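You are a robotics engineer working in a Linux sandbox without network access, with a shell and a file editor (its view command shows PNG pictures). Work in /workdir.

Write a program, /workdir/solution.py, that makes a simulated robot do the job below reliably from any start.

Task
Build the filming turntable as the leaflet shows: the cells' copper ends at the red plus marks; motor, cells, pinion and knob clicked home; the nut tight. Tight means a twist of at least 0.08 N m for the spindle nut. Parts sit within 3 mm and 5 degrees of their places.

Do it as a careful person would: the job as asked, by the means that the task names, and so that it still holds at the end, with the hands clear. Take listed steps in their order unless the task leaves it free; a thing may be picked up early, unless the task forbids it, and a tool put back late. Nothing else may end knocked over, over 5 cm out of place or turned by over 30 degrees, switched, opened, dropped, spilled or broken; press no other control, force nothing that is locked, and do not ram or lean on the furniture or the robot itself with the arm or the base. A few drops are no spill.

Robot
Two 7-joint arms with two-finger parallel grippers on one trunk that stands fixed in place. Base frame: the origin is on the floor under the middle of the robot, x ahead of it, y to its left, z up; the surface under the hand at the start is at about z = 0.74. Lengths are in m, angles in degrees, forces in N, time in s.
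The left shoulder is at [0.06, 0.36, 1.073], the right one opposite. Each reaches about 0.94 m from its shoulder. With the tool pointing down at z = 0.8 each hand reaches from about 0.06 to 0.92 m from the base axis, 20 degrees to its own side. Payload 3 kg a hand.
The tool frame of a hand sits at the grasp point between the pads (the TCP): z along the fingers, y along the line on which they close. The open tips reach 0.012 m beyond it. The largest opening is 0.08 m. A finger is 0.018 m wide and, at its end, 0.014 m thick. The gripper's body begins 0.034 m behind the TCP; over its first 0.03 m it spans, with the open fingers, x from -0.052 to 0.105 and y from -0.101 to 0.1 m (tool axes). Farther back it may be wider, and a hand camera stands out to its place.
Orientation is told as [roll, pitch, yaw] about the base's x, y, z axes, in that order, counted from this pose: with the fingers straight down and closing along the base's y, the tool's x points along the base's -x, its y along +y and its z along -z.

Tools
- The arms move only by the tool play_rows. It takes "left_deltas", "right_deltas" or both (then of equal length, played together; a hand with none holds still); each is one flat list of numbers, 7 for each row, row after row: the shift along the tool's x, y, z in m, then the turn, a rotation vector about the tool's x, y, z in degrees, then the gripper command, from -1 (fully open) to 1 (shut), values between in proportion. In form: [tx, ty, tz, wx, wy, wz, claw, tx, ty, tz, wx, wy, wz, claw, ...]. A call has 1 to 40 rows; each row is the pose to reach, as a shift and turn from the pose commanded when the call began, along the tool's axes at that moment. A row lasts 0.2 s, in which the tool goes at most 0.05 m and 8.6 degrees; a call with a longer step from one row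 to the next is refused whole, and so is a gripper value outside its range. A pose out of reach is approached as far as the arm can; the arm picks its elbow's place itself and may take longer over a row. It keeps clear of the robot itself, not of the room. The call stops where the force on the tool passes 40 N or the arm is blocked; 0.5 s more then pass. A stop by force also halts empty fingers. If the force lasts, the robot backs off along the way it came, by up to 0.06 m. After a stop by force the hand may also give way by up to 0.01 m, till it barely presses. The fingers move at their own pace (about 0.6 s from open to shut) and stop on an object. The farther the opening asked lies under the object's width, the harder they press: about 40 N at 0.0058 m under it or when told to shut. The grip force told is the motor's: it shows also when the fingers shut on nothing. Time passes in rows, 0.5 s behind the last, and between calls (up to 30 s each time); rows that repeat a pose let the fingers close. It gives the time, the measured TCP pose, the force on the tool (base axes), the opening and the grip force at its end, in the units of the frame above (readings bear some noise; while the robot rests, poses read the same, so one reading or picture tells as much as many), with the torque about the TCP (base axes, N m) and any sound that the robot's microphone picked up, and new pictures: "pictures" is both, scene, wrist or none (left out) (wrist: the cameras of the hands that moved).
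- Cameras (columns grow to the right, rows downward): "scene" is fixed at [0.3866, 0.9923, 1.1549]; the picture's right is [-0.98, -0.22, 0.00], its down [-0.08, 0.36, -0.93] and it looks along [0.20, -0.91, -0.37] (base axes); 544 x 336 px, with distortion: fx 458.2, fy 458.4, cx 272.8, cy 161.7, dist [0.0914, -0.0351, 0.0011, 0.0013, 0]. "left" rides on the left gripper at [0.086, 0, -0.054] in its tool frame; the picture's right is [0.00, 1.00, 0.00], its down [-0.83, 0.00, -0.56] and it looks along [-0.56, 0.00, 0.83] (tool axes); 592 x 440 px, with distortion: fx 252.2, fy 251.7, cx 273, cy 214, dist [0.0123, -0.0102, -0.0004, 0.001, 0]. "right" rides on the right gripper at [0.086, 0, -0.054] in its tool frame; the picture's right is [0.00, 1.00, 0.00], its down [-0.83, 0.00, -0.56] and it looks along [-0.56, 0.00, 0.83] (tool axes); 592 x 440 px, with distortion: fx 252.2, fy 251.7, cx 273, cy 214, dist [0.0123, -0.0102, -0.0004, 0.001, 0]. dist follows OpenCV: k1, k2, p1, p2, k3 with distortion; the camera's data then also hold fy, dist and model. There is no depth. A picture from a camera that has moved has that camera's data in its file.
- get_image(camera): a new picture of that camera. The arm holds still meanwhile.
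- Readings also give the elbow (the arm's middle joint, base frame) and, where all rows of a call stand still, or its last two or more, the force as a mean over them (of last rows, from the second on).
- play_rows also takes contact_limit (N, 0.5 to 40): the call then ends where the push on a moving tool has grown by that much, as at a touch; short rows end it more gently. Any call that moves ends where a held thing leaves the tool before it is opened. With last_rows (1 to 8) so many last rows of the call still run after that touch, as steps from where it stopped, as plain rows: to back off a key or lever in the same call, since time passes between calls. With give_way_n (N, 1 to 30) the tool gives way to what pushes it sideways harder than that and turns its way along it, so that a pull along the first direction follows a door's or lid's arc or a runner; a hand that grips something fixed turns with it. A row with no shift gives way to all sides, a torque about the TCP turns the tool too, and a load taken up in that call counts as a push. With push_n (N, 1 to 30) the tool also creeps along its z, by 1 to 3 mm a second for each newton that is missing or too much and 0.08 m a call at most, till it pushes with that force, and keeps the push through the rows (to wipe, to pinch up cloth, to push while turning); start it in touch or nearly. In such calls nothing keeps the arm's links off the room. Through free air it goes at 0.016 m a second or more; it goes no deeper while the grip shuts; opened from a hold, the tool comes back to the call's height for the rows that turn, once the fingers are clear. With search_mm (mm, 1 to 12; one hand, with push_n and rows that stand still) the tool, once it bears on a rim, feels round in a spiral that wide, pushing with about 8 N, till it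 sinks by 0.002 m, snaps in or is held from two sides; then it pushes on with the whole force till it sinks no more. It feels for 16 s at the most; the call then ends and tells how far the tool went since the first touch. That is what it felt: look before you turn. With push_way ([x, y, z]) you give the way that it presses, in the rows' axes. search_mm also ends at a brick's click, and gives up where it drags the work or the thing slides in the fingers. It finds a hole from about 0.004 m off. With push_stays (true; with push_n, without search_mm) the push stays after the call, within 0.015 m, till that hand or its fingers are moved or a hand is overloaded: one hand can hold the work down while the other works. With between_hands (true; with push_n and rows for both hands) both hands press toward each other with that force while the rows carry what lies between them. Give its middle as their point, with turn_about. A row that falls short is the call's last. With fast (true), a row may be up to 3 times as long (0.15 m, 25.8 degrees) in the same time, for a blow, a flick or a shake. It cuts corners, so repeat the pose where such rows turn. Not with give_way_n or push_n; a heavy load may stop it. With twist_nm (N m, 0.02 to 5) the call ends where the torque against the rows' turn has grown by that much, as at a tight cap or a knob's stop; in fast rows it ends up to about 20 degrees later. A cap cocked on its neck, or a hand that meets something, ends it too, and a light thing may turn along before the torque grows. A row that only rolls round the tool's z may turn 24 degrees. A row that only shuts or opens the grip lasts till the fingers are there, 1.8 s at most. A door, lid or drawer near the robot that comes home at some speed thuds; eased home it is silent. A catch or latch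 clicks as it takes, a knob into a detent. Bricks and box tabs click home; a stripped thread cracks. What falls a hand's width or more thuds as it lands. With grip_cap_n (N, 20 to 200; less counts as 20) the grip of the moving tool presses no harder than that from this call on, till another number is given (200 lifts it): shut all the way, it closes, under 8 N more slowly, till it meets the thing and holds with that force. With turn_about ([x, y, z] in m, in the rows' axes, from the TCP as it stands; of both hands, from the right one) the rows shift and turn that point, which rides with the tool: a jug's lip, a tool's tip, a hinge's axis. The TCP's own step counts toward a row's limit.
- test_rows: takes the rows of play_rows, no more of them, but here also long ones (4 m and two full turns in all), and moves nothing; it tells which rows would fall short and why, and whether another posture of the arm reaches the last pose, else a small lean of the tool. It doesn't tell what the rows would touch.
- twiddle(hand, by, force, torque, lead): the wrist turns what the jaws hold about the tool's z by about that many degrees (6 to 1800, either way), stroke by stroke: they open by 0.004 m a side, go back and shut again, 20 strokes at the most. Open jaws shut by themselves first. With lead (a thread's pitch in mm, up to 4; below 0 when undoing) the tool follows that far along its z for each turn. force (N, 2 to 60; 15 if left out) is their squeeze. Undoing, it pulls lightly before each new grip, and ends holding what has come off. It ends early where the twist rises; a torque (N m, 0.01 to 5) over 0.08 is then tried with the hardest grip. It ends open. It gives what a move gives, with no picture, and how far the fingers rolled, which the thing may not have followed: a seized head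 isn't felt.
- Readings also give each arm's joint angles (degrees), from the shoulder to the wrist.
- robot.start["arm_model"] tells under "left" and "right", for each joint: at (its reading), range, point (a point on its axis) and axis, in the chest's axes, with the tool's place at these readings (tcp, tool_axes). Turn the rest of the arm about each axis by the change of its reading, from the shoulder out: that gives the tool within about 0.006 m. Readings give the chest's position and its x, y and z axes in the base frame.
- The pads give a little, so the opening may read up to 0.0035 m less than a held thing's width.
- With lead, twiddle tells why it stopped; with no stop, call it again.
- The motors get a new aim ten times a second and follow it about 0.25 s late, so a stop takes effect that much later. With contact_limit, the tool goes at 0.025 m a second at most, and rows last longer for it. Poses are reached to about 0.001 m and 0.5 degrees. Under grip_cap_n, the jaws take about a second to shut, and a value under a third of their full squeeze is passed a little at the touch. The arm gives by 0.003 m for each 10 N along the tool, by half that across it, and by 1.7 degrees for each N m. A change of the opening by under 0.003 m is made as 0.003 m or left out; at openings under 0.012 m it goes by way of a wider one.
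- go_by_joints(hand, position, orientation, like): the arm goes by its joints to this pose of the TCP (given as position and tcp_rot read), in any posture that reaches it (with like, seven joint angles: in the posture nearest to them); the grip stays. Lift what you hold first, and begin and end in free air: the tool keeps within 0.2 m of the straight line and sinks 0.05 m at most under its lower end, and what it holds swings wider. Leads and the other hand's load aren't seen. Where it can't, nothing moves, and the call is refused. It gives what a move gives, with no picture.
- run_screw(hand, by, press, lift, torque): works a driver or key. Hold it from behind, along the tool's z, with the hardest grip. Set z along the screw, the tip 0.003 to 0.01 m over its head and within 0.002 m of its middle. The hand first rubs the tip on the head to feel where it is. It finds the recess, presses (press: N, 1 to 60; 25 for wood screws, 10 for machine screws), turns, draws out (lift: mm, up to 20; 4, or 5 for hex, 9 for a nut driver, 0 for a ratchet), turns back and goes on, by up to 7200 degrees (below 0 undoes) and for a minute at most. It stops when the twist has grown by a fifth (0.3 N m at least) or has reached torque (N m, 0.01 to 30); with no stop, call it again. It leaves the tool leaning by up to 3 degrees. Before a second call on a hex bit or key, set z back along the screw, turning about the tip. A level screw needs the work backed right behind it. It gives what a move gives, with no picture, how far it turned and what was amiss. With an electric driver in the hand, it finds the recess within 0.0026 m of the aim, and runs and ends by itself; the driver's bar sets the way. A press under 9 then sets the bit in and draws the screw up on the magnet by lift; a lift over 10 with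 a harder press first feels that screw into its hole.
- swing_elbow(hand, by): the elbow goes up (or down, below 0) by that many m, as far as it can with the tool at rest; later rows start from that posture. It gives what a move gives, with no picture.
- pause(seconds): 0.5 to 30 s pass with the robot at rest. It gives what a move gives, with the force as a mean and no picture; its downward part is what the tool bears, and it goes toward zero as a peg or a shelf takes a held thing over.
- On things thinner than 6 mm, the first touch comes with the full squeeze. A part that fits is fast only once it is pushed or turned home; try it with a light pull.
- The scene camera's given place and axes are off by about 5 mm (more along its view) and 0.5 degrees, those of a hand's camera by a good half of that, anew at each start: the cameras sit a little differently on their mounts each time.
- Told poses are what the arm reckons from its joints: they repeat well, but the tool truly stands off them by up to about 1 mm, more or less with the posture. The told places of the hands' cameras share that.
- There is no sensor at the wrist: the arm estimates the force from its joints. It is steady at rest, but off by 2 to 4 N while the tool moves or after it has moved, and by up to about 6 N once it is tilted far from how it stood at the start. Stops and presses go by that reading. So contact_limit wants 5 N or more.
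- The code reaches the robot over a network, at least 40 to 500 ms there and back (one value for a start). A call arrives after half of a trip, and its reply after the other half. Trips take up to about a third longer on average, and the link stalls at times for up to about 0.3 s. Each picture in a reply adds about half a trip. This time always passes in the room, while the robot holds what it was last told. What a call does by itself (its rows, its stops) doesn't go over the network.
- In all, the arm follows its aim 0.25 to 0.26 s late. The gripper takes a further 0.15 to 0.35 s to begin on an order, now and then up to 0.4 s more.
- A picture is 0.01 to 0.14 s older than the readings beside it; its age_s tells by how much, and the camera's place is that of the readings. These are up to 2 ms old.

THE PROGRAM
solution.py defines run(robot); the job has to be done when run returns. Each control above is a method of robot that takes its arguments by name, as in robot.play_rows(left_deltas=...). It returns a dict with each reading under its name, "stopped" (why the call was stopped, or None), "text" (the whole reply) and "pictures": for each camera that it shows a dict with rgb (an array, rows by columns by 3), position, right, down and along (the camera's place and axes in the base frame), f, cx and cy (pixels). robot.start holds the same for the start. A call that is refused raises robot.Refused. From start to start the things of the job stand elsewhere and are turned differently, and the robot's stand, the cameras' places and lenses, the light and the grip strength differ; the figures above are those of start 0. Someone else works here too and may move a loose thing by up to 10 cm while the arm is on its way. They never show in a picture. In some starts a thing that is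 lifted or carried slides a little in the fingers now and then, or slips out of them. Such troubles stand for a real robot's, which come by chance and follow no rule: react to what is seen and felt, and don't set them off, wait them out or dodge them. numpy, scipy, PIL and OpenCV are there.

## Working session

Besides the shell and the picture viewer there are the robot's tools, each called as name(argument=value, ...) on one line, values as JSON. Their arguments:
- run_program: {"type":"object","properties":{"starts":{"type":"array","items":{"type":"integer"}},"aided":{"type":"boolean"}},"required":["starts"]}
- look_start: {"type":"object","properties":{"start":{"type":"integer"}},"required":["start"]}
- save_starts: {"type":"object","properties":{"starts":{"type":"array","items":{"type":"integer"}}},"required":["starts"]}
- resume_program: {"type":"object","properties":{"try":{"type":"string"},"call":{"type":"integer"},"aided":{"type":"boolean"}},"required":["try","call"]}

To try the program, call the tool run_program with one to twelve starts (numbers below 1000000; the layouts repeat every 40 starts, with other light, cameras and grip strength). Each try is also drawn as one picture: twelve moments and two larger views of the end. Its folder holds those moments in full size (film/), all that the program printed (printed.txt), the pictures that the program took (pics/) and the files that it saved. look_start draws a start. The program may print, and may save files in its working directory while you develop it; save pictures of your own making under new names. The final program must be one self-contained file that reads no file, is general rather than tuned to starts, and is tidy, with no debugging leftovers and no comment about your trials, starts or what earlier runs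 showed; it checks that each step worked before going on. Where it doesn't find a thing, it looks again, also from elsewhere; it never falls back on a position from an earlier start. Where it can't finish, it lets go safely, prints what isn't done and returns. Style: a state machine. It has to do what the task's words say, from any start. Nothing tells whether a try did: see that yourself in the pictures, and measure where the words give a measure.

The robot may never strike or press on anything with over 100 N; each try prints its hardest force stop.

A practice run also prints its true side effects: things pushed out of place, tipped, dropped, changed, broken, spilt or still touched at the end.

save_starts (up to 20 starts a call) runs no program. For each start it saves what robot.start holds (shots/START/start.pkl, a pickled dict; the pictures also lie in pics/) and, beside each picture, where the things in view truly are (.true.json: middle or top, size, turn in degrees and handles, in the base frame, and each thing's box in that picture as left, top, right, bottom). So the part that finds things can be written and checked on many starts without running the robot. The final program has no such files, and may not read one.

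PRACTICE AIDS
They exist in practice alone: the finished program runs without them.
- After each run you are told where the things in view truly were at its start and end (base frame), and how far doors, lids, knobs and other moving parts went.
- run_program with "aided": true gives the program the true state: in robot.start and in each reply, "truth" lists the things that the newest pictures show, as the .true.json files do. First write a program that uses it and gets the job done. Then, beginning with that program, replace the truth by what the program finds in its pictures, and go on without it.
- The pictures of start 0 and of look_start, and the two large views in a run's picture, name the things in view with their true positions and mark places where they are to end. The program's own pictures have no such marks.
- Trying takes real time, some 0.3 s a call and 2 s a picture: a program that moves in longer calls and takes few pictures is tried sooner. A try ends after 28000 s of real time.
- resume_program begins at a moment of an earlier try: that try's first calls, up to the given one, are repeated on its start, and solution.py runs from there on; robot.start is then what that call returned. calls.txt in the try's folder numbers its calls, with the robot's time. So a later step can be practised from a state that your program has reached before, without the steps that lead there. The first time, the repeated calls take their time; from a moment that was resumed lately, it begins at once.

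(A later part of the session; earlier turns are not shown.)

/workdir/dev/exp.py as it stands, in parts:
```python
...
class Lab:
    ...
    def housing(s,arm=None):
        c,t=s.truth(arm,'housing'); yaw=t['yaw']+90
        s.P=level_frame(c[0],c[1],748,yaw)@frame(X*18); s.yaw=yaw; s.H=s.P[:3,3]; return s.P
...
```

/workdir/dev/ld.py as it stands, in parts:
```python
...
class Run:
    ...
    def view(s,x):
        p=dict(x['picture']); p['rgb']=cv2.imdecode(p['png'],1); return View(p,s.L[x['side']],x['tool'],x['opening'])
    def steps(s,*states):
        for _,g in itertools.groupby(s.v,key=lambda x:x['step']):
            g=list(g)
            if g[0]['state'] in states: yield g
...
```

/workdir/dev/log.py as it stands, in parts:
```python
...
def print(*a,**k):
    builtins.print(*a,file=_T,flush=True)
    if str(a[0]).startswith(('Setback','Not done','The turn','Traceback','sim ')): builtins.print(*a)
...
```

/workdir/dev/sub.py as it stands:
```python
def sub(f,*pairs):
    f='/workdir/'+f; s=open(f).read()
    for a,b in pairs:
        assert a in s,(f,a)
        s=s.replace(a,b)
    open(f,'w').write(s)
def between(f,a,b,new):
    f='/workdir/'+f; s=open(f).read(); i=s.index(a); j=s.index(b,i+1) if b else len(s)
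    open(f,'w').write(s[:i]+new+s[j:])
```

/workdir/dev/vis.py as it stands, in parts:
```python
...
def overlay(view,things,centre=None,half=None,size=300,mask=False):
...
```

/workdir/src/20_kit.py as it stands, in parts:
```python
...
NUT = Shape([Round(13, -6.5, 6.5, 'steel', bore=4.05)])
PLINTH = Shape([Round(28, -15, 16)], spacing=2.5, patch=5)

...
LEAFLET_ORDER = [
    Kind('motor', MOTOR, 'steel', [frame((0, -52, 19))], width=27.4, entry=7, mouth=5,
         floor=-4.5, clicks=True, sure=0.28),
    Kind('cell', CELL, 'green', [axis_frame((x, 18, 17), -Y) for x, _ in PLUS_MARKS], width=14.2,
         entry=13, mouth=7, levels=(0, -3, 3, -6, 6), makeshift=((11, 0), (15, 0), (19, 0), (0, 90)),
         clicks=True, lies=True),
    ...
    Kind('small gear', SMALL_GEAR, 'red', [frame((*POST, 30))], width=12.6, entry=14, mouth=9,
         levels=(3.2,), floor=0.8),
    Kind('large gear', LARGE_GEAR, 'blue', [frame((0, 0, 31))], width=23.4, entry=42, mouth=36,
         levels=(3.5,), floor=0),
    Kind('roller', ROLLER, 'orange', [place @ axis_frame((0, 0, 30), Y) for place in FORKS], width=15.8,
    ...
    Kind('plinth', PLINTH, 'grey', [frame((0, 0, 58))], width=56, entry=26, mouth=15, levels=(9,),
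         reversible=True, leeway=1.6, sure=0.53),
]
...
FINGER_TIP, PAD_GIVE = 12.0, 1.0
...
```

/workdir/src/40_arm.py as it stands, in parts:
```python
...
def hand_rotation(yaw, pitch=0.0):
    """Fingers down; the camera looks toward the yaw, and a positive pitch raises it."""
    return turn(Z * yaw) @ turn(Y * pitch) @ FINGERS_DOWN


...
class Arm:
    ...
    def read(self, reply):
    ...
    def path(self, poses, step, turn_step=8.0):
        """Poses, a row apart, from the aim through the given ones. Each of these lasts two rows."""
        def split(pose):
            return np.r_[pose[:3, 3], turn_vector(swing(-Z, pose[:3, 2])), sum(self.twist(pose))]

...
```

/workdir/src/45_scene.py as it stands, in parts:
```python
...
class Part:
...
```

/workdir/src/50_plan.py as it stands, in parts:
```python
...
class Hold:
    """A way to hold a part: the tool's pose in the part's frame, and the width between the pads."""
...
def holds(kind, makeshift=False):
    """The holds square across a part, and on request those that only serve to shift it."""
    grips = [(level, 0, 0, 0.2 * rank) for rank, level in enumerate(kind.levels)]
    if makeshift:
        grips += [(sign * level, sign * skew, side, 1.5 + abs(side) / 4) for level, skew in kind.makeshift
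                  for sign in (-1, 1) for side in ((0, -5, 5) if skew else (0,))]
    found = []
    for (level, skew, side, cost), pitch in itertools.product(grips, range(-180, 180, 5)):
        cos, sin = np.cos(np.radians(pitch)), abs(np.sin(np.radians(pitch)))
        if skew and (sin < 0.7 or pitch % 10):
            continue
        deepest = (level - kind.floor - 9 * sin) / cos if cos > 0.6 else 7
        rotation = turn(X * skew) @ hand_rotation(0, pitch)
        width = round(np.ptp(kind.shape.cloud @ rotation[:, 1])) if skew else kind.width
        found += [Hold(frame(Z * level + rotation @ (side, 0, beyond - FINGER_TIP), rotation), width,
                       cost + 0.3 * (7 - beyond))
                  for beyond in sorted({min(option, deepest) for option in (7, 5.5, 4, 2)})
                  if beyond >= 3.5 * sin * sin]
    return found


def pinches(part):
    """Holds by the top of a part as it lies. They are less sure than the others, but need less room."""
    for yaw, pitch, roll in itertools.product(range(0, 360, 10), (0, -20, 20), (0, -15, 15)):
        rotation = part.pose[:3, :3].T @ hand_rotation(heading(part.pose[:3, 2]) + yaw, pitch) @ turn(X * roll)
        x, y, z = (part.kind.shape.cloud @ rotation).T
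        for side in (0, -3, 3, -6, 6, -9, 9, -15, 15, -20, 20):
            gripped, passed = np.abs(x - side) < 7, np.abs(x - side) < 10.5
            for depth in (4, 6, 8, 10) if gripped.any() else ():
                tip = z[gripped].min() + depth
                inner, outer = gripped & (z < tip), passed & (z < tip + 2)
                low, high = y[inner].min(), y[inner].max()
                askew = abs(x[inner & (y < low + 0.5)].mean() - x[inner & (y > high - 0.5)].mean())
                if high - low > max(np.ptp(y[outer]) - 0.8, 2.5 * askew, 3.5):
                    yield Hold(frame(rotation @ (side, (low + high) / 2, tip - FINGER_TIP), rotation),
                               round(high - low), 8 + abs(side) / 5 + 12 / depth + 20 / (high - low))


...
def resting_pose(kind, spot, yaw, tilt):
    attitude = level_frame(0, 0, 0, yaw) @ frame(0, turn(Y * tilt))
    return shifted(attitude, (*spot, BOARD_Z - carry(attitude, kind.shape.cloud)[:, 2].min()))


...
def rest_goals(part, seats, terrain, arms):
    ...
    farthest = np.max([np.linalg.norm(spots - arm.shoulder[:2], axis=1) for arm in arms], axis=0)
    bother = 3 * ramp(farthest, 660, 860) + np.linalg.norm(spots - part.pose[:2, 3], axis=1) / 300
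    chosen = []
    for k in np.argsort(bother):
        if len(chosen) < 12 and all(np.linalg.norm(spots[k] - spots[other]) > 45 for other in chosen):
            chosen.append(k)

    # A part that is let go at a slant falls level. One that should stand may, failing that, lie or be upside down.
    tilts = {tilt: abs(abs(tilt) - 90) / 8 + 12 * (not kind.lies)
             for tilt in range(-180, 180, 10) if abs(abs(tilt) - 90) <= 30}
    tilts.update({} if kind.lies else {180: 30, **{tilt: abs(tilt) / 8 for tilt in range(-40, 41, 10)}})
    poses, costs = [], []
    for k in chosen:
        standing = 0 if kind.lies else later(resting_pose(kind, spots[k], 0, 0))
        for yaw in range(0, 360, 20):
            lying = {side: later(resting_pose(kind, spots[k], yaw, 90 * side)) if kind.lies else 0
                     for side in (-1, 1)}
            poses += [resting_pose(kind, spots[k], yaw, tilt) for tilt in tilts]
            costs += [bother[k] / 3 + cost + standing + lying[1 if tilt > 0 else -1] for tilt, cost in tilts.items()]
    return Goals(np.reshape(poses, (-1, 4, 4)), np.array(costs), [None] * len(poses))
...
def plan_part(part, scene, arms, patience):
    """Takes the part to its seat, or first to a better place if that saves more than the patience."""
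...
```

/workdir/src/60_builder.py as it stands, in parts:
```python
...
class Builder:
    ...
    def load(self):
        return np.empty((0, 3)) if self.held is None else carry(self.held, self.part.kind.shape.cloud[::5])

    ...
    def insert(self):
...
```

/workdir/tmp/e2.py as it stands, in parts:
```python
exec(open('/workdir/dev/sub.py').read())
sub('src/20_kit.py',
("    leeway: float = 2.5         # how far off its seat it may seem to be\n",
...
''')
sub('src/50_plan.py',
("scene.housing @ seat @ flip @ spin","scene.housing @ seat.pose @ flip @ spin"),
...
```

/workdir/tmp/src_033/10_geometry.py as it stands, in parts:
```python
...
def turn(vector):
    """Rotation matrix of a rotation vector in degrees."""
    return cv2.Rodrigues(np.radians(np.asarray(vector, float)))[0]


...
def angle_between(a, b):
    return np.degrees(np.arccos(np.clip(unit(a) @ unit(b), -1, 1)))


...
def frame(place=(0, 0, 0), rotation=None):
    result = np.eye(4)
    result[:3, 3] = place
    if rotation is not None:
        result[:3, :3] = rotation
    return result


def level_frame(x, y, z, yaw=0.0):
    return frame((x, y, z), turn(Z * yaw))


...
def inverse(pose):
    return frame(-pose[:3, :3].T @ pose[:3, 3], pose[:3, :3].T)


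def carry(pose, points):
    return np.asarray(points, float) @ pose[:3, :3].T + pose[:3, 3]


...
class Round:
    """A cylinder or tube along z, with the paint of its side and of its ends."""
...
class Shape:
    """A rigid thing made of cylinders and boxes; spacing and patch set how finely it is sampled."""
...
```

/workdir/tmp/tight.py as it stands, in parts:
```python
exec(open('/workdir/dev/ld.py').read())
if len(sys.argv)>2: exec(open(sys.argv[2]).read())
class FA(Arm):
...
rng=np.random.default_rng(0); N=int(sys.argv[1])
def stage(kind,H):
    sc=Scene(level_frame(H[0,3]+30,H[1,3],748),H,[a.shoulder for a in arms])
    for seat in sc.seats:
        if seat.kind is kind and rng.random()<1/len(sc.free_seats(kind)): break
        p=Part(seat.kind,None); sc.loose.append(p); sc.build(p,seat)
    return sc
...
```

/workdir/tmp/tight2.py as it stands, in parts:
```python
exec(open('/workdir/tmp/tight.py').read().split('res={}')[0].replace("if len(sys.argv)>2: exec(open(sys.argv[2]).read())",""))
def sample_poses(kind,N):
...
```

```bash
cd /workdir && awk '/FORCED DROP small/{f=1} f' runs/034_start105/trace.txt | grep -v "^   " | cut -c1-170 | head -48; echo ------; awk '/FORCED DROP pinion/{f=1} f' runs/034_start103/trace.txt | cut -c1-200 | head -24
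```

```text
Setback: FORCED DROP small gear [ 33.6  -6.5 113.4]
 491 c256 ALIGN small gear MISHAP at [658.6  38.1 861.4] elbow [ 295.9 -210.  1243. ]
Setback: held thing left the tool
 492 c257 RECOVER small gear 
 522 c277 SURVEY small gear H [624.5  44.  748.3] yaw -0.1 board [653.8  44.7] pla[648 395] pli[ 679 -129] lar[ 698 -258] sma[636  25] rol[793 200] rol[780  98] rol[771  
 534 c282 LOCATE small gear [637.   27.7 762.4] tilt 140 yaw 79  err [-0.  -1.3  0.4] true tilt 140 yaw 106.0
 534 c282 PLAN small gear left cost 35.8 lean 20/50 PINCH w 29 in hand [ 6.   0.  10.8]
 549 c288 PICK small gear held [ 5.8  0.  10.4] pitch -0.5 w 26.3 true [ 6.2 -0.1 11.6]
 563 c294 SET_DOWN small gear 
 573 c300 LOCATE small gear [573.7 -59.5 754.1] tilt 178 yaw 13  err [-0.3 -0.5  0.1] true tilt 180 yaw 33.0
 573 c300 PLAN small gear left cost 36.0 lean 20/52 PINCH w 29 in hand [-6.  -0.  12.2]
 595 c307 PICK small gear held [-6.  -0.  11.5] pitch 1.6 w 25.6 true [-6.6  0.9 11.9]
 610 c313 SET_DOWN small gear 
 621 c319 LOCATE small gear [568.2 -53.6 754.2] tilt 177 yaw -2  err [ 0.2 -0.6  0.2] true tilt 180 yaw -121.0
 621 c319 PLAN small gear left cost 38.4 lean 20/44 PINCH w 28 in hand [-9.  0. 14.]
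 641 c325 PICK small gear held [-8.7  0.  13.9] pitch 3.1 w 24.8 true [-8.9  0.9 14.3]
 655 c331 SET_DOWN small gear 
 670 c339 LOCATE small gear [566.6 -52.  753.5] tilt 175 yaw 47  err [-0.4  1.  -0.5] true tilt 180 yaw 98.0
 670 c339 PLAN small gear right cost 33.2 lean 20/45 PINCH w 29 in hand [-0.   0.  10.1]
 691 c346 PICK small gear held [0.5 0.  9.2] pitch 4.6 w 26.3 true [ 0.7 -0.6  9.3]
Setback: one more shift
 708 c353 SET_DOWN small gear 
 714 c357 LOCATE small gear [ 528.3 -104.4  753.6] tilt 176 yaw -30  err [ 0.3 -0.4 -0.4] true tilt 180 yaw -144.0
 714 c357 PLAN small gear right cost 31.7 lean 20/46 PINCH w 29 in hand [-0.   0.  11.6]
 738 c365 PICK small gear held [-0.6  0.  10.7] pitch -2.9 w 25.6 true [-0.5 -0.1 11. ]
Setback: one more shift
 752 c371 SET_DOWN small gear 
 760 c375 LOCATE small gear [ 529.3 -105.5  753.7] tilt 177 yaw 160  err [-0.7 -0.5 -0.3] true tilt 180 yaw -149.0
 760 c375 PLAN small gear right cost 31.9 lean 20/47 PINCH w 29 in hand [ 0.   0.  11.4]
 780 c381 PICK small gear held [-0.3  0.  11.1] pitch -1.5 w 26.3 true [-0.6  1.1 11.2]
Setback: one more shift
 797 c388 SET_DOWN small gear 
 814 c397 LOCATE small gear [ 532.4 -104.8  753.8] tilt 178 yaw 165  err [-0.6 -0.8 -0.2] true tilt 180 yaw 33.0
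 814 c397 PLAN small gear left cost 31.8 lean 20/48 PINCH w 29 in hand [-0.   0.  11.3]
 838 c404 PICK small gear held [-1.   0.  11.2] pitch -2.0 w 26.3 true [-0.7  1.6 11.1]
Setback: one more shift
 852 c410 SET_DOWN small gear 
 859 c414 LOCATE small gear [530.2 -95.9 754.1] tilt 176 yaw 27  err [ 0.2 -0.9  0.1] true tilt 180 yaw -102.0
 875 c417 PLAN small gear right cost 33.3 lean 20/44 PINCH w 29 in hand [ 0.  -0.  10.3]
 886 c423 PICK small gear held [ 0.9 -0.  10.5] pitch 4.3 w 26.3 true [ 1.1  0.8 10.2]
Setback: one more shift
 902 c430 SET_DOWN small gear 
 910 c434 LOCATE small gear [ 528.9 -102.3  753.2] tilt 179 yaw -172  err [-0.1  0.7 -0.8] true tilt 180 yaw 34.0
 910 c434 PLAN small gear right cost 31.9 lean 20/49 PINCH w 29 in hand [-0. -0. 11.]
 930 c440 PICK small gear held [ 0.6 -0.  10.1] pitch -0.8 w 25.9 true [ 0.8 -0.1 10.2]
Setback: one more shift
 948 c447 SET_DOWN small gear 
 954 c451 LOCATE small gear [ 532.5 -104.   753.6] tilt 177 yaw -47  err [-0.5  0.  -0.4] true tilt 180 yaw -180.0
------
Setback: FORCED DROP pinion [   5.6 -148.3   67.5]
 252 c148 ALIGN pinion MISHAP at [ 670.7 -154.7  816. ] elbow [ 309.  -334.  1282.8]
Setback: held thing left the tool
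 253 c149 RECOVER pinion 
 278 c169 SURVEY pinion H [676.4  -6.4 748.2] yaw -4.1 board [704.8  -4.1] pla[717 370] pli[ 737 -149] lar[ 776 -300] sma[ 506 -214] rol[824  74] rol[679 120] rol[803 -37] pin[ 670 -155] nut[ 849 -260
        errors pla 3 pli 1 lar 1 sma 1 rol 2 rol 2 rol 1 pin 0 nut 1 kno 4
 293 c176 LOCATE pinion [ 670.2 -154.8  760.1] tilt 0 yaw 0  err [0.2 0.2 1.1] true tilt 0 yaw -91.0
 293 c176 PLAN pinion right cost 2.2 lean 0/0 seat w 17 in hand [0.  0.  7.5]
       {'contact_limit': 6}  F [ 1.   2.4 -0.2] w 25.9 
 304 c182 PICK pinion held [-0.   0.   7.8] pitch 0.3 w 16.2 true [ 0.4 -0.1  8.6]
       {}  rise 63.4 F [ 0.1 -1.2 -2.8] w 0.0 the held thing left the tool
 308 c184 ALIGN pinion MISHAP at [689.7 -60.8 847.7] elbow [ 308.  -249.9 1254.9]
Setback: the right hand did not get there: stopped in row 8 (right hand): the held thing left the tool; the commanded pose is now the measured one
 309 c185 RECOVER pinion 
 333 c205 SURVEY pinion H [676.6  -6.4 748.2] yaw -4.0 board [704.8  -4.1] pla[716 371] pli[ 737 -149] lar[ 777 -301] sma[ 506 -215] rol[825  74] rol[680 121] rol[803 -37] pin[687 -82] nut[ 849 -261] 
        errors pla 4 pli 1 lar 1 sma 1 rol 2 rol 1 rol 1 pin 2 nut 1 kno 5
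 348 c212 LOCATE pinion [688.  -82.3 759. ] tilt 0 yaw 0  err [-0.  -0.3  1. ] true tilt 0 yaw -85.0
Setback: no way to take the pinion
 348 c212 PLAN pinion 
 364 c218 LOCATE pinion [686.2 -82.1 759. ] tilt 20 yaw -9  err [-1.8 -0.1  1. ] true tilt 0 yaw -85.0
Setback: no way to take the pinion
 364 c218 PLAN pinion 
 379 c224 LOCATE pinion [687.9 -81.7 759. ] tilt 0 yaw 0  err [-0.1  0.3  1. ] true tilt 0 yaw -85.0
Setback: no way to take the pinion
```

```bash
cd /workdir && awk '/FORCED DROP cell/{f=1} f' runs/034_start93/trace.txt | cut -c1-200 | head -44; echo ------; awk '/FORCED DROP knob/{f=1} f' runs/034_start86/trace.txt | grep -v "^        err" | sed 's/board.*\(kno\[[^]]*\]\)/\1/' | cut -c1-170 | head -90
```

```text
Setback: FORCED DROP cell [-45.4 -46.7 108.4]
 227 c132 ALIGN cell MISHAP at [578.5  48.6 856.6] elbow [ 265.   297.  1319.9]
Setback: held thing left the tool
 228 c133 RECOVER cell 
 254 c153 SURVEY cell H [625.1  96.6 747.7] yaw -0.3 board [654.7  97.3] pla[716 458] pli[765 -90] lar[ 632 -257] cel[497 227] cel[653  79] sma[ 482 -113] rol[743 164] rol[751  81] rol[651 262] pin[62
        errors pla 1 pli 2 lar 2 cel 2 cel 15 sma 6 rol 2 rol 2 rol 2 pin 1 nut 1 kno 2
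 272 c160 LOCATE cell [639.7  78.7 760.9] tilt 90 yaw -175  err [ 0.7  1.7 -0.1] true tilt 11 yaw -174.0
Setback: no way to take the cell
 272 c160 PLAN cell 
 288 c164 LOCATE cell [497.1 227.2 754.6] tilt 90 yaw 59  err [ 0.1  1.2 -0.4] true tilt 9 yaw 60.0
 288 c164 PLAN cell left cost 5.3 lean 0/0 STAGE w 14 in hand [0.  0.  6.5]
       {'contact_limit': 6}  F [-0.8 -0.7  0.9] w 22.5 
 306 c173 PICK cell held [-0.1  0.   6.9] pitch 0.1 w 13.2 true [-0.5  0.1  6.8]
       {'contact_limit': 6}  rise -0.8 F [-1.3 -1.   1.4] w 13.2 touch
 317 c179 SET_DOWN cell 
 322 c183 LOCATE cell [540.  -58.8 754.9] tilt 90 yaw 0  err [-0.   1.2 -0.1] true tilt 9 yaw 0.0
 322 c183 PLAN cell left cost 4.3 lean 15/15 seat w 14 in hand [0. 0. 8.]
       {'contact_limit': 6}  F [-1.5 -0.4  1.8] w 22.5 
 336 c190 PICK cell held [-0.2  0.   8.1] pitch 0.2 w 13.2 true [-0.2 -2.4  7.9]
 347 c197 ALIGN cell held [-0.2  0.   8.1] pitch 0.2 w 13.2 true [-0.1  0.5  7.4] H [626.4  95.7 747.9] yaw -0.3 q 0.29 true [626.  95.] 0.0 REL [-1.  -1.   0.9] tilt 4
       {'contact_limit': 6}  rise 9.8 F [-1.9 -1.1  0.3] w 13.2 touch
       {'push_n': 8}  rise 2.9 F [-2.9 -0.6  4.2] w 13.2 
 352 c199 INSERT cell 
       {'push_n': 8}  rise -0.1 F [-3.3 -0.1  6.7] w 13.2  heard: snap
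       {'push_n': 4}  rise -0.1 F [-2.  -0.3  4.1] w 13.2 
 360 c203 PRESS cell 
 364 c207 CHECK cell  H [626.3  96.4 747.6] yaw -0.5 q 0.33 true [626.   95.7] -1.0 | off [ 0.2 -0.4 -0.1] ang 0.6 q 0.43 true off [-0.5 -0.8  0.3] tilt 4
 376 c212 LOCATE cell [639.5  78.9 760.6] tilt 90 yaw -175  err [ 0.5  0.9 -0.4] true tilt 8 yaw -174.0
 376 c212 PLAN cell left cost 33.3 lean 15/15 PINCH w 14 in hand [20.  -0.1 13.1]
       {'contact_limit': 6}  F [-0.2 -1.5  2.6] w 16.8 
       {}  rise 11.1 F [-0.9 -0.8  5. ] w 3.6 the force on the tool passed its limit at 40 N (the readings are from after the stop)
Setback: no good grip on the cell
 398 c221 PICK cell 
 404 c225 LOCATE cell [640.2  77.9 760.4] tilt 90 yaw -174  err [ 0.2  1.9 -0.6] true tilt 9 yaw -173.0
Setback: no way to take the cell
 404 c225 PLAN cell 
 432 c235 LOCATE cell [639.   76.7 760.9] tilt 90 yaw -172  err [-1.   0.7 -0.1] true tilt 9 yaw -173.0
Setback: no way to take the cell
 432 c235 PLAN cell 
 469 c255 SURVEY cell H [626.7  95.2 747.6] yaw -1.7 board [654.7  97.3] pla[717 458] pli[766 -90] lar[ 633 -257] cel[639  76] sma[ 482 -114] rol[745 163] rol[751  81] rol[651 262] pin[620 -53] nut[ 7
        errors pla 3 pli 2 lar 1 cel 1 sma 5 rol 2 rol 2 rol 2 pin 2 nut 1 kno 1
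 484 c261 LOCATE cell [640.6  77.8 761.5] tilt 90 yaw -173  err [0.6 1.8 0.5] true tilt 9 yaw -173.0
Setback: no way to take the cell
 484 c261 PLAN cell 
------
Setback: FORCED DROP knob [-37.7  -0.1  75.9]
 859 c448 ALIGN knob MISHAP at [585.8 -55.1 824.1] elbow [ 243.9 -211.  1298. ]
Setback: held thing left the tool
 861 c449 RECOVER knob 
 890 c469 SURVEY knob H [622.8 -56.7 748.7] yaw -0.8 kno[ 817 -435]
 907 c476 LOCATE knob [ 802.4 -451.5  745.8] tilt 107 yaw -89  err [ 217.4 -396.5  -37.2] true tilt 20 yaw 11.0
 907 c476 PLAN knob right cost 25.7 lean 0/17 PINCH w 22 in hand [ 0.   0.  14.8]
Setback: the knob has moved
 918 c479 PICK knob 
Setback: the knob is not where it was
 927 c484 LOCATE knob [ 802.4 -451.5  745.8] tilt 107 yaw -89  err [ 217.4 -396.5  -37.2] true tilt 20 yaw 11.0
 959 c504 SURVEY knob H [622.5 -56.3 749.1] yaw -0.9 kno[505 -71]
Setback: the knob is not where it was
 972 c511 LOCATE knob [504.7 -70.7 760.6] tilt 0 yaw 0  err [-80.3 -15.7 -22.4] true tilt 20 yaw 11.0
1004 c531 SURVEY knob H [623.4 -55.6 747.8] yaw -0.7 kno[ 821 -439]
1015 c536 LOCATE knob [ 800.1 -450.2  739.4] tilt 103 yaw -91  err [ 215.1 -395.2  -43.6] true tilt 20 yaw 11.0
Setback: no way to take the knob
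1015 c536 PLAN knob 
1026 c541 LOCATE knob [ 809.  -448.8  740.6] tilt 116 yaw -88  err [ 224.  -393.8  -42.4] true tilt 20 yaw 11.0
Setback: no way to take the knob
1026 c541 PLAN knob 
Setback: the knob is not where it was
1037 c546 LOCATE knob [ 809.  -448.8  740.6] tilt 116 yaw -88  err [ 224.  -393.8  -42.4] true tilt 20 yaw 11.0
1070 c566 SURVEY knob H [623.3 -55.4 748.1] yaw -0.6 kno[ 637 -134]
Setback: the knob is not where it was
1086 c573 LOCATE knob [ 637.5 -133.5  789.6] tilt 90 yaw -60  err [ 52.5 -78.5   6.6] true tilt 20 yaw 11.0
1118 c593 SURVEY knob H [622.9 -56.5 748.3] yaw -0.8 kno[ 541 -109]
Setback: that is the nut
1128 c598 LOCATE nut [ 552.4 -105.5  772.1] tilt 77 yaw -148  err [-92.6 252.5  18.1] true tilt 0 yaw -176.0
Setback: that is the nut
1144 c606 LOCATE nut [ 644.2 -358.   754.5] tilt 0 yaw 0  err [-0.8 -0.   0.5] true tilt 0 yaw -176.0
1176 c626 SURVEY nut H [622.4 -56.3 749.1] yaw -0.7 kno[583 -59]
1187 c631 LOCATE knob [583.8 -56.6 782.9] tilt 20 yaw 179  err [-1.2 -1.6 -0.1] true tilt 20 yaw 11.0
1187 c631 PLAN knob left cost 2.4 lean 20/0 seat w 22 in hand [0. 0. 7.]
       {'contact_limit': 6}  F [ 0.   1.9 -1.2] w 29.9 
1207 c641 PICK knob held [0.2 0.  6.9] pitch -0.1 w 21.2 true [ 1.8 -1.1  7.5]
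1222 c648 ALIGN knob held [0.2 0.  6.9] pitch -0.1 w 21.2 true [0.7 1.4 7.3] H [622.7 -57.1 747.9] yaw -0.5 q 0.30 true [624. -55.] 0.0 REL [-1.7 -0.3 -0.4] tilt 1
       {'contact_limit': 6}  rise 7.6 F [ 1.   2.2 -0.4] w 21.2 touch
       {'push_n': 8}  rise 7.3 F [0.8 3.5 7.5] w 21.2 
       {'push_n': 8, 'search_mm': 3}  rise 1.3 F [1.1 1.4 5.9] w 21.2 it sank and bears again, or is held from two sides the left tool went since the first touch: [0.0001
1229 c651 INSERT knob 
       {'push_n': 8}  rise 1.1 F [-2.4  0.5  7.4] w 21.2 
       {'push_n': 24}  rise -0.0 F [-2.8  2.6 21.4] w 21.2  heard: snap
       {'push_n': 4}  rise -0.0 F [ 2.  -2.1  6.1] w 21.2 
1240 c656 PRESS knob 
1244 c660 CHECK knob  H [622.  -57.  747.8] yaw -0.6 q 0.33 true [624.  -55.3] -1.0 | off [0.3 0.  0.3] ang 2.5 q 0.52 true off [ 1.9  1.8 -0. ] tilt 0
1253 c664 LOCATE platter [708.7 299.  762.6] tilt 8 yaw 92  err [-1.3 -1.   0.6] true tilt 8 yaw 92.0
1260 c667 PLAN platter left cost 1.8 lean 8/0 seat w 34 in hand [0.  0.  9.5]
       {'contact_limit': 6}  F [ 0.   0.2 -0.3] w 41.8 
1273 c673 PICK platter held [-0.2  0.   9.3] pitch 0.1 w 33.6 true [ 0.8  0.9 10.2]
1286 c681 ALIGN platter held [-0.2  0.   9.3] pitch 0.1 w 33.6 true [ 0.8 -0.9 10.1] H [622.2 -57.  747.9] yaw -0.8 q 0.34 true [624.  -55.3] -1.0 REL [ 1.3 -0.6 -0.9] ti
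       {'contact_limit': 6}  rise 0.1 F [0.7 0.4 1.2] w 33.6 
1291 c682 INSERT platter 
1291 c682 PRESS platter 
1299 c688 CHECK platter  H [622.2 -57.  747.9] yaw -0.8 q 0.03 true [623.  -55.3] -1.0 | off [ 0.9 -0.2  0.4] ang 0.4 q 0.52 true off [ 0.9  2.  -0.6] tilt 0
1316 c696 LOCATE nut [ 644.3 -358.   754.5] tilt 0 yaw 0  err [-0.7  0.   0.5] true tilt 0 yaw -176.0
1316 c696 PLAN nut right cost 1.4 lean 0/0 seat w 26 in hand [0.  0.  7.5]
       {'contact_limit': 6}  F [ 0.6 -1.1  0.6] w 33.6 
1327 c702 PICK nut held [0.1 0.  7.8] pitch 0.2 w 24.1 true [-0.5  0.3  8.3]
1338 c708 ALIGN nut held [0.1 0.  7.8] pitch 0.2 w 24.1 true [-0.4  0.8  7.3] H [622.7 -55.9 748. ] yaw 0.2 q 0.52 true [623.  -55.3] -1.0 REL [-0.3 -0.3  0.4] tilt 0
       {'contact_limit': 6}  rise 7.5 F [ 1.3 -1.7  1.4] w 24.1 touch
1341 c709 INSERT nut 
       {'by': 900.0}  rise 6.0 F [ 0.1 -0.8  0.8] w 38.3  fingers rolled: 900.0
       {'contact_limit': 6}  rise 4.4 F [-0.1 -0.8  0.7] w 38.3 
       {'by': 900.0}  rise 1.8 F [ 0.  -1.4  0.8] w 38.3  fingers rolled: 900.0
       {'contact_limit': 6}  rise 1.8 F [ 0.1 -1.6  0.9] w 38.3 
       {'by': 900.0}  rise 0.3 F [-0.5 -1.2 -0.8] w 38.0 the twist at the wrist rose to the torque asked for fingers rolled: 330.0
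       {'contact_limit': 6}  rise 0.3 F [-0.4 -1.1 -0.7] w 38.0 
1510 c715 SCREW nut 
       {'push_n': 8}  rise 0.3 F [-1.9 -2.5  7.5] w 24.6 
       {'push_n': 8, 'twist_nm': 0.16}  rise 0.2 F [-1.3 -0.5 -0.1] w 24.6 the torque grew by the amount asked
1516 c718 TIGHTEN nut 
1526 c725 CHECK nut  H [623.1 -56.7 748.3] yaw -1.3 q 0.54 true [624.  -55.3] -1.0 | off [-0.2  1.  -0.5] ang 0.2 q 0.66 true off [ 0.7  0.8 -0.1] tilt 0
1533 c729 LOCATE plinth [ 755.5 -258.1  763.7] tilt 0 yaw 0  err [-0.5 -0.1 -0.3] true tilt 0 yaw 127.0
1533 c729 PLAN plinth right cost 0.9 lean 0/0 seat w 56 in hand [ 0.  0. 14.]
       {'contact_limit': 6}  F [-0.7 -1.1  0.6] w 64.1 
1546 c735 PICK plinth held [ 0.1  0.  13.2] pitch 0.2 w 54.8 true [-0.1  0.2 13.2]
Setback: FORCED DROP plinth [ 54.5 -99.7  97.8]
1555 c739 ALIGN plinth MISHAP at [ 675.5 -157.7  845.9] elbow [ 294.9 -288.9 1288. ]
Setback: held thing left the tool
1556 c740 RECOVER plinth 
1585 c760 SURVEY plinth H [622.5 -57.2 748. ] yaw -0.8 board [653.9 -56.7] pli[ 707 -218]
1600 c767 LOCATE plinth [ 706.6 -218.   763.8] tilt 0 yaw 0  err [-0.4 -0.  -0.2] true tilt 180 yaw -135.0
1600 c767 PLAN plinth right cost 0.6 lean 0/0 seat w 56 in hand [ 0.  0. 14.]
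       {'contact_limit': 6}  F [-1.1 -1.   1.6] w 63.8 
1613 c773 PICK plinth held [ 0.1  0.  13.9] pitch 0.3 w 53.6 true [-0.2 -0.1 14. ]
1624 c779 ALIGN plinth held [ 0.1  0.  13.9] pitch 0.3 w 53.6 true [-1.   0.2 13.9] H [623.2 -56.  748.2] yaw -1.3 q 0.49 true [624.  -55.3] -1.0 REL [-0.5 -0.4  0.1] til
       {'contact_limit': 6}  rise 25.6 F [ 1.  -2.6  1.3] w 53.6 touch
       {'push_n': 8}  rise 25.5 F [-0.8 -2.3  6.8] w 53.6 
       {'push_n': 8, 'search_mm': 3}  rise 25.4 F [-0.  -1.6  6.8] w 53.6  the right tool went since the first touch: [0.0005, -0.003, 0.0]
```

```bash
cd /workdir && grep -h -B1 -A4 "Setback: the knob is not where" runs/034_start{76,83,102,104}/trace.txt | grep -v "^        err" | sed 's/board.*\(kno\[[^]]*\]\)/\1/' | grep "SURVEY\|LOCATE" | cut -c1-150; cat > tmp/v86.py <<'E'
exec(open('/workdir/dev/ld.py').read())
r=Run('runs/034_start86'); ims=[]
for g in r.steps('LOCATE'):
    x=g[0]
    if 890<x['t']<910 or 1176<x['t']<1188 or 1585<x['t']<1600 or 1526<x['t']<1533:
        for y in g: ims.append(overlay(r.view(y),[],y['part'][:3,3],60,250))
cv2.imwrite('tmp/a.png',np.vstack([np.hstack(ims[:4]),np.hstack(ims[4:8])])[:,:,::-1])
E
python3 tmp/v86.py
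```

```text
 738 c459 LOCATE knob [793.9 434.  741.9] tilt 0 yaw 0  err [194.9 387.  -44.1] true tilt 0 yaw -126.0
 764 c479 SURVEY knob H [624.9  44.3 746.8] yaw -0.1 kno[507  59]
 777 c486 LOCATE knob [506.7  59.3 760. ] tilt 0 yaw 0  err [-92.3  12.3 -26. ] true tilt 0 yaw -126.0
 803 c506 SURVEY knob H [624.6  44.2 747.1] yaw -0.1 kno[598  47]
 813 c511 LOCATE knob [599.3  46.  786.1] tilt 0 yaw 0  err [ 0.3 -1.   0.1] true tilt 0 yaw -126.0
 759 c455 LOCATE knob [ 561.3 -274.   756.7] tilt 0 yaw 0  err [-98.7  16.    0.7] true tilt 0 yaw -1.0
 786 c475 SURVEY knob H [672.5  48.8 747.7] yaw -0.2 kno[ 660 -292] nut[ 673 -344]
 798 c482 LOCATE knob [ 659.5 -291.1  756.8] tilt 0 yaw 0  err [-0.5 -1.1  0.8] true tilt 0 yaw -1.0
1156 c555 LOCATE knob [ 549.3 -393.4  741.9] tilt 0 yaw 0  err [ -57.7 -393.4  -20.1] true tilt 180 yaw 43.0
1192 c576 SURVEY knob H [674.2  -3.3 748.7] yaw 0.3 kno[ 542 -154]
1202 c581 LOCATE knob [ 542. -154.  758.] tilt 0 yaw 0  err [ -65. -154.   -4.] true tilt 180 yaw 43.0
1237 c601 SURVEY knob H [674.1  -3.2 748.9] yaw 0.3 kno[605   0]
1249 c606 LOCATE knob [606.   -0.2 762.3] tilt 178 yaw 65  err [-1.  -0.2  0.3] true tilt 180 yaw 43.0
 917 c517 LOCATE knob [ 564.  -333.3  755.4] tilt 0 yaw 0  err [-85.   16.7  -0.6] true tilt 0 yaw -129.0
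 944 c537 SURVEY knob H [675.2  -6.5 746.8] yaw -0.2 kno[ 649 -352]
 956 c544 LOCATE knob [ 648.7 -351.4  756.5] tilt 0 yaw 0  err [-0.3 -1.4  0.5] true tilt 0 yaw -129.0
```

View /workdir/tmp/a.png

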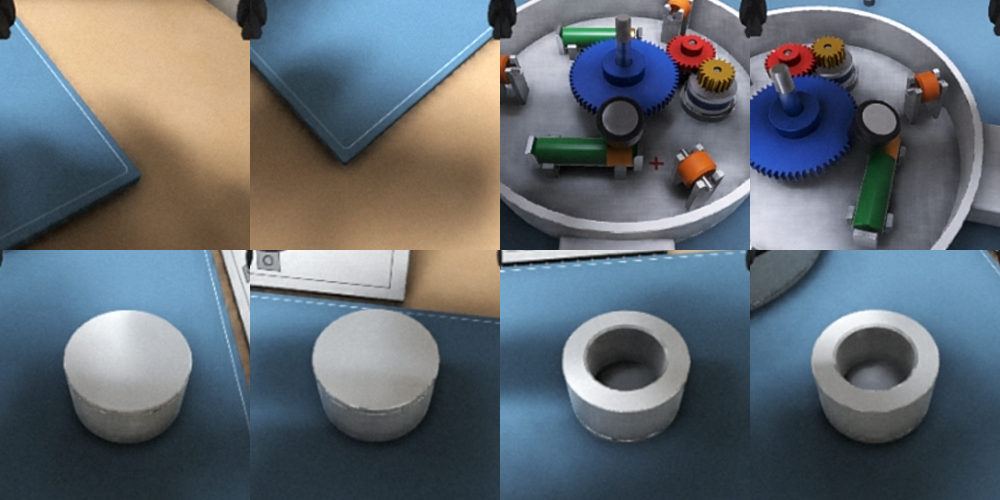

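```bash
cd /workdir && cat > tmp/ed.py <<'E'
import sys; sys.path.insert(0,'/workdir/dev')
from sub import *
sub('src/20_kit.py',
('PLINTH = Shape([Round(28, -15, 16)], spacing=2.5, patch=5)','PLINTH = Shape([Round(28, -15, 16), Round(17.5, -15.3, -15)], spacing=2.5, patch=5)'),
('''         reversible=True, leeway=1.6, sure=0.53),''','''         leeway=1.6, sure=0.53),'''),
('''         levels=(3.2,), floor=0.8),''','''         levels=(3.2,), makeshift=((-3, 0),), floor=0.8),'''),
('''         levels=(3.5,), floor=0),''','''         levels=(3.5,), makeshift=((-4, 0),), floor=0),'''))
between('src/50_plan.py',"    grips = [(level, 0, 0,","def pinches",'''    grips = [(level, 0, 0, kind.floor, kind.width, 0.2 * rank) for rank, level in enumerate(kind.levels)]
    for (level, skew), sign in itertools.product(kind.makeshift * makeshift, (-1, 1) if kind.lies else (1,)):
        width = round(np.ptp(kind.shape.cloud @ turn(X * skew)[:, 1]))
        grips += [(sign * level, sign * skew, side, -99, width, 1.5 + abs(side) / 4)
                  for side in ((0, -5, 5) if skew or not kind.lies else (0,))]
    found = []
    for (level, skew, side, floor, width, cost), pitch in itertools.product(grips, range(-180, 180, 5)):
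        cos, sin = np.cos(np.radians(pitch)), abs(np.sin(np.radians(pitch)))
        if skew and (sin < 0.7 or pitch % 10):
            continue
        deepest = (level - floor - 9 * sin) / cos if cos > 0.6 else 7
        rotation = turn(X * skew) @ hand_rotation(0, pitch)
        found += [Hold(frame(Z * level + rotation @ (side, 0, beyond - FINGER_TIP), rotation), width,
                       cost + 0.3 * (7 - beyond))
                  for beyond in sorted({min(option, deepest) for option in (7, 5.5, 4, 2)})
                  if beyond >= 3.5 * sin * sin]
    return found


''')
E
python3 tmp/ed.py; cat > tmp/flip.py <<'E'
exec(open('/workdir/tmp/tight.py').read().split('res={}')[0].replace("if len(sys.argv)>2: exec(open(sys.argv[2]).read())",""))
for name in sys.argv[2:]:
  kind=KIND[name]
  for n in range(N):
    H=level_frame(rng.choice([625,675,725]),rng.uniform(-100,100),748); sc=stage(kind,H)
    for tilt in (180,90):
        P=resting_pose(kind,H[:2,3]+(rng.uniform(-100,50),-150),rng.uniform(0,360),tilt); part=Part(kind,P); sc.loose=[part]; t0=time.time()
        m=plan_part(part,sc,arms,0)
        if m is None: print(name,tilt,'none'); continue
        E=sc.housing@m.place
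        print(name,tilt,'-> %.0f'%angle_between(E[:3,2],Z),'cost %.1f lean %.0f/%.0f w %d gap %.1f seat %s'%(m.cost,angle_between(m.grasp[:3,2],-Z),angle_between((E@m.hold.pose)[:3,2],-Z),m.hold.width,m.gap,m.seat is not None),inverse(m.hold.pose)[:3,3],carry(inverse(sc.board),E[:3,3]),'%.0fs'%(time.time()-t0),flush=True)
E
timeout 560 python3 tmp/flip.py 3 "small gear" "large gear" plinth motor knob pinion nut
```

```text
small gear 180 -> 100 cost 25.2 lean 30/50 w 29 gap 4.0 seat False [ 1.5  0.  10.6] [-135.     66.04   14.08] 9s
small gear 90 -> 20 cost 11.4 lean 25/45 w 12 gap 4.0 seat False [-2.9   0.    6.35] [-135.     66.04   10.53] 1s
small gear 180 -> 110 cost 25.1 lean 20/50 w 29 gap 4.0 seat False [1.03 0.   9.32] [-125.    -85.9    13.44] 8s
small gear 90 -> 20 cost 11.1 lean 25/45 w 12 gap 4.0 seat False [-2.9   0.    6.35] [-125.    -85.9    10.53] 2s
small gear 180 -> 110 cost 25.1 lean 20/50 w 29 gap 4.0 seat False [1.03 0.   9.32] [-125.    -85.93   13.44] 8s
small gear 90 -> 10 cost 10.7 lean 30/50 w 12 gap 4.0 seat False [-2.77  0.    8.1 ] [-125.    -85.93    8.39] 2s
large gear 180 -> 90 cost 23.0 lean 50/40 w 60 gap 4.0 seat False [-3.06  0.    9.07] [-115.    234.34   30.18] 7s
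large gear 90 -> 20 cost 9.8 lean 35/35 w 23 gap 4.0 seat False [2.87 0.   7.01] [-115.   -105.66   16.9 ] 2s
large gear 180 -> 90 cost 22.8 lean 50/40 w 60 gap 4.0 seat False [-3.06  0.    9.07] [-105.   -116.17   30.18] 9s
large gear 90 -> 20 cost 9.8 lean 20/50 w 23 gap 4.0 seat False [-3.29  0.    6.2 ] [-105.   -116.17   16.9 ] 2s
large gear 180 -> 90 cost 24.2 lean 50/40 w 60 gap 4.0 seat False [-3.06  0.    9.07] [-115.   -104.3    30.18] 9s
large gear 90 -> 40 cost 13.9 lean 0/50 w 23 gap 4.0 seat False [-3.5  0.   5. ] [-115.   -104.3    24.76] 2s
plinth 180 -> 110 cost 22.5 lean 30/40 w 56 gap 4.0 seat False [4.5  0.   2.21] [-105.   -114.31   31.76] 7s
plinth 90 -> 10 cost 8.3 lean 40/40 w 56 gap 4.0 seat False [ 6.89  0.   10.79] [-105.   -114.31   19.63] 1s
plinth 180 -> 100 cost 21.9 lean 30/50 w 56 gap 4.0 seat False [-4.5   0.    2.21] [-105.   -265.43   30.33] 7s
plinth 90 -> 30 cost 9.1 lean 20/40 w 56 gap 4.0 seat False [8.46 0.   8.08] [-105.   -125.43   26.98] 1s
plinth 180 -> 100 cost 22.3 lean 30/50 w 56 gap 4.0 seat False [-4.5   0.    2.21] [-115.   -271.71   30.33] 5s
plinth 90 -> 30 cost 10.3 lean 20/40 w 56 gap 4.0 seat False [8.46 0.   8.08] [-115.   -111.71   26.98] 1s
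motor 180 -> 100 cost 21.1 lean 30/50 w 27 gap 4.0 seat False [0. 0. 5.] [-115.     89.6    14.15] 6s
motor 90 -> 30 cost 11.5 lean 25/35 w 27 gap 4.0 seat False [-0.  0.  5.] [-115.   -90.4   18.1] 1s
motor 180 -> 100 cost 21.8 lean 30/50 w 27 gap 4.0 seat False [0. 0. 5.] [-115.    100.1    14.15] 6s
motor 90 -> 30 cost 11.4 lean 10/50 w 27 gap 4.0 seat False [-0.  0.  5.] [-115.    100.1    18.11] 1s
motor 180 -> 100 cost 22.6 lean 30/50 w 27 gap 4.0 seat False [0. 0. 5.] [ -75.   -248.08   14.15] 7s
motor 90 -> 30 cost 12.4 lean 10/50 w 27 gap 4.0 seat False [-0.  0.  5.] [ -55.   -188.08   18.11] 1s
knob 180 -> 110 cost 21.3 lean 20/50 w 22 gap 4.0 seat False [-0.68  0.    8.12] [-125.     67.99   12.55] 8s
knob 90 -> 20 cost 8.9 lean 25/45 w 22 gap 4.0 seat False [-1.81  0.    5.85] [-125.     67.99   11.27] 1s
knob 180 -> 110 cost 21.7 lean 25/45 w 22 gap 4.0 seat False [-0.85  0.    8.19] [-135.   -126.9    12.55] 5s
knob 90 -> 40 cost 11.1 lean 0/50 w 22 gap 4.0 seat False [-2.  0.  5.] [-135.   -186.9    13.18] 1s
knob 180 -> 110 cost 21.3 lean 25/45 w 22 gap 4.0 seat False [-0.85  0.    8.19] [-135.     97.06   12.55] 5s
knob 90 -> 20 cost 8.5 lean 25/45 w 22 gap 4.0 seat False [-1.81  0.    5.85] [-135.     97.06   11.27] 1s
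pinion 180 -> 120 cost 25.2 lean 10/50 w 17 gap 4.0 seat False [-0.  0. 10.] [-135.    -77.99   10.04] 7s
pinion 90 -> 40 cost 16.6 lean 15/35 w 17 gap 4.0 seat False [-0.  0.  8.] [-135.    -77.99    9.23] 2s
pinion 180 -> 120 cost 25.5 lean 10/50 w 17 gap 4.0 seat False [-0.  0. 10.] [-135.   -167.79   10.04] 4s
pinion 90 -> 40 cost 24.5 lean 20/30 w 18 gap 1.2 seat False [ 6.   -0.   11.56] [-135.   -107.79    9.21] 3s
pinion 180 -> 120 cost 23.6 lean 10/50 w 17 gap 4.0 seat False [-0.  0. 10.] [-135.    214.33   10.04] 7s
pinion 90 -> 40 cost 12.5 lean 30/20 w 17 gap 4.0 seat False [-0.  0.  8.] [-135.   -105.67    9.21] 2s
nut 180 -> 120 cost 22.7 lean 10/50 w 26 gap 4.0 seat False [-0.17  0.    9.02] [-135.   -168.26   14.49] 8s
nut 90 -> 30 cost 9.3 lean 10/50 w 26 gap 4.0 seat False [-0.98  0.    5.17] [-135.   -168.26   12.12] 1s
nut 180 -> 120 cost 22.9 lean 10/50 w 26 gap 4.0 seat False [-0.17  0.    9.02] [-135.     68.23   14.49] 6s
nut 90 -> 30 cost 10.1 lean 10/50 w 26 gap 4.0 seat False [-0.98  0.    6.67] [-135.    -71.77   12.12] 1s
nut 180 -> 120 cost 25.6 lean 15/45 w 26 gap 4.0 seat False [-0.26  0.    9.03] [-135.     69.18   14.49] 6s
nut 90 -> 20 cost 13.1 lean 30/40 w 26 gap 4.0 seat False [-0.87  0.    7.  ] [-135.     69.18   10.55] 1s
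```

```bash
cd /workdir && cat > tmp/ed.py <<'E'
import sys; sys.path.insert(0,'/workdir/dev')
from sub import *
sub('src/20_kit.py',('''         levels=(3.5,), makeshift=((-4, 0),), floor=0),''','''         levels=(3.5,), floor=0),'''))
sub('src/50_plan.py',
('''        found += [Hold(frame(Z * level + rotation @ (side, 0, beyond - FINGER_TIP), rotation), width,
                       cost + 0.3 * (7 - beyond))
                  for beyond in sorted({min(option, deepest) for option in (7, 5.5, 4, 2)})
                  if beyond >= 3.5 * sin * sin]
    return found
''','''        for beyond in sorted({min(option, deepest) for option in (7, 5.5, 4, 2)}):
            pose = frame(Z * level + rotation @ (side, 0, beyond - FINGER_TIP), rotation)
            x, y, z = carry(inverse(pose), kind.shape.cloud).T
            widest = 2 * np.abs(y[(np.abs(x) < 9) & (z < FINGER_TIP - 0.1)]).max(initial=0)
            if beyond >= 3.5 * sin * sin and (skew or abs(widest - width) < 2):
                found.append(Hold(pose, width, cost + 0.3 * (7 - beyond)))
    return found
'''),
('''    tilts = {tilt: abs(abs(tilt) - 90) / 8 + 12 * (not kind.lies)
             for tilt in range(-180, 180, 10) if abs(abs(tilt) - 90) <= 30}
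    tilts.update({} if kind.lies else {180: 30, **{tilt: abs(tilt) / 8 for tilt in range(-40, 41, 10)}})
''','''    if kind.lies:
        slants = {90 + slant: abs(slant) / 8 for slant in range(-30, 31, 10)}
    else:
        slants = {0: 0, 10: 1.25, 20: 2.5, 30: 3.75, 40: 5, 60: 16, 75: 14, 90: 12, 95: 15, 110: 25, 180: 35}
    tilts = {sign * tilt: cost for tilt, cost in slants.items() for sign in (-1, 1)}
'''))
E
python3 - <<'E'
exec(open('/workdir/dev/vis.py').read())
import pickle; pickle.dump({k.name:[(h.pose,h.width) for h in holds(k,True)] for k in LEAFLET_ORDER},open('/workdir/tmp/holds_old.pkl','wb'))
E
python3 tmp/ed.py; python3 - <<'E'
exec(open('/workdir/dev/vis.py').read())
O=pickle.load(open('/workdir/tmp/holds_old.pkl','rb'))
for k in LEAFLET_ORDER:
    t0=time.time(); H=holds(k,True); gone=[(p,w) for p,w in O[k.name] if not any(np.abs(p-h.pose).max()<1e-6 for h in H)]
    print(k.name,len(O[k.name]),len(H),'least angle of removed',min([round(angle_between(p[:3,2],-Z)) for p,w in gone],default=None))
E
timeout 500 python3 tmp/flip.py 3 "small gear" plinth knob
```

```text
motor 191 191 least angle of removed None
cell 3118 3118 least angle of removed None
pinion 191 191 least angle of removed None
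small gear 940 768 least angle of removed 55
large gear 946 12 least angle of removed 0
roller 2198 2198 least angle of removed None
knob 254 254 least angle of removed None
platter 197 25 least angle of removed 55
nut 197 197 least angle of removed None
plinth 254 254 least angle of removed None
small gear 180 -> 110 cost 35.8 lean 20/50 w 29 gap 4.0 seat False [1.03 0.   9.32] [-135.     66.04   13.44] 8s
small gear 90 -> 40 cost 14.1 lean 25/25 w 29 gap 4.0 seat False [2.72 0.   3.73] [-135.     66.04   13.79] 1s
small gear 180 -> 110 cost 35.6 lean 20/50 w 29 gap 4.0 seat False [1.03 0.   9.32] [-125.    -85.9    13.44] 8s
small gear 90 -> 40 cost 13.7 lean 25/25 w 29 gap 4.0 seat False [2.72 0.   3.73] [-125.   -145.9    13.79] 2s
small gear 180 -> 110 cost 35.6 lean 20/50 w 29 gap 4.0 seat False [1.03 0.   9.32] [-125.    -85.93   13.44] 8s
small gear 90 -> 40 cost 13.5 lean 30/20 w 29 gap 4.0 seat False [2.6 0.  3.5] [-125.    -85.93   13.79] 2s
plinth 180 -> 110 cost 32.5 lean 25/45 w 56 gap 4.0 seat False [-3.8   0.    1.84] [-115.    234.34   31.76] 4s
plinth 90 -> 20 cost 10.2 lean 20/50 w 56 gap 4.0 seat False [-8.46  0.    9.58] [-115.    234.34   23.66] 1s
plinth 180 -> 110 cost 32.6 lean 25/45 w 56 gap 4.0 seat False [-3.8   0.    1.84] [-105.   -116.17   31.76] 5s
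plinth 90 -> 30 cost 8.9 lean 10/50 w 56 gap 4.0 seat False [-8.86  0.    6.56] [-105.   -116.17   26.98] 1s
plinth 180 -> 110 cost 34.1 lean 25/45 w 56 gap 4.0 seat False [-3.8   0.    1.84] [-115.   -124.3    31.76] 6s
plinth 90 -> 40 cost 12.9 lean 0/50 w 56 gap 4.0 seat False [-9.  0.  5.] [-115.   -124.3    29.47] 1s
knob 180 -> 110 cost 32.2 lean 25/45 w 22 gap 4.0 seat False [-0.85  0.    8.19] [-125.     85.69   12.55] 8s
knob 90 -> 20 cost 7.9 lean 20/50 w 22 gap 4.0 seat False [-1.88  0.    5.68] [-125.     85.69   11.27] 1s
knob 180 -> 110 cost 31.7 lean 25/45 w 22 gap 4.0 seat False [-0.85  0.    8.19] [-125.     74.57   12.55] 8s
knob 90 -> 40 cost 20.3 lean 20/30 w 22 gap 1.2 seat False [-0.   -0.   14.55] [-125.    -85.43   13.18] 3s
knob 180 -> 110 cost 31.8 lean 25/45 w 22 gap 4.0 seat False [-0.85  0.    8.19] [-135.     88.29   12.55] 6s
knob 90 -> 90 cost 19.7 lean 14/10 w 22 gap 4.0 seat False [1.97 0.   8.35] [-135.     88.29   10.97] 2s
```

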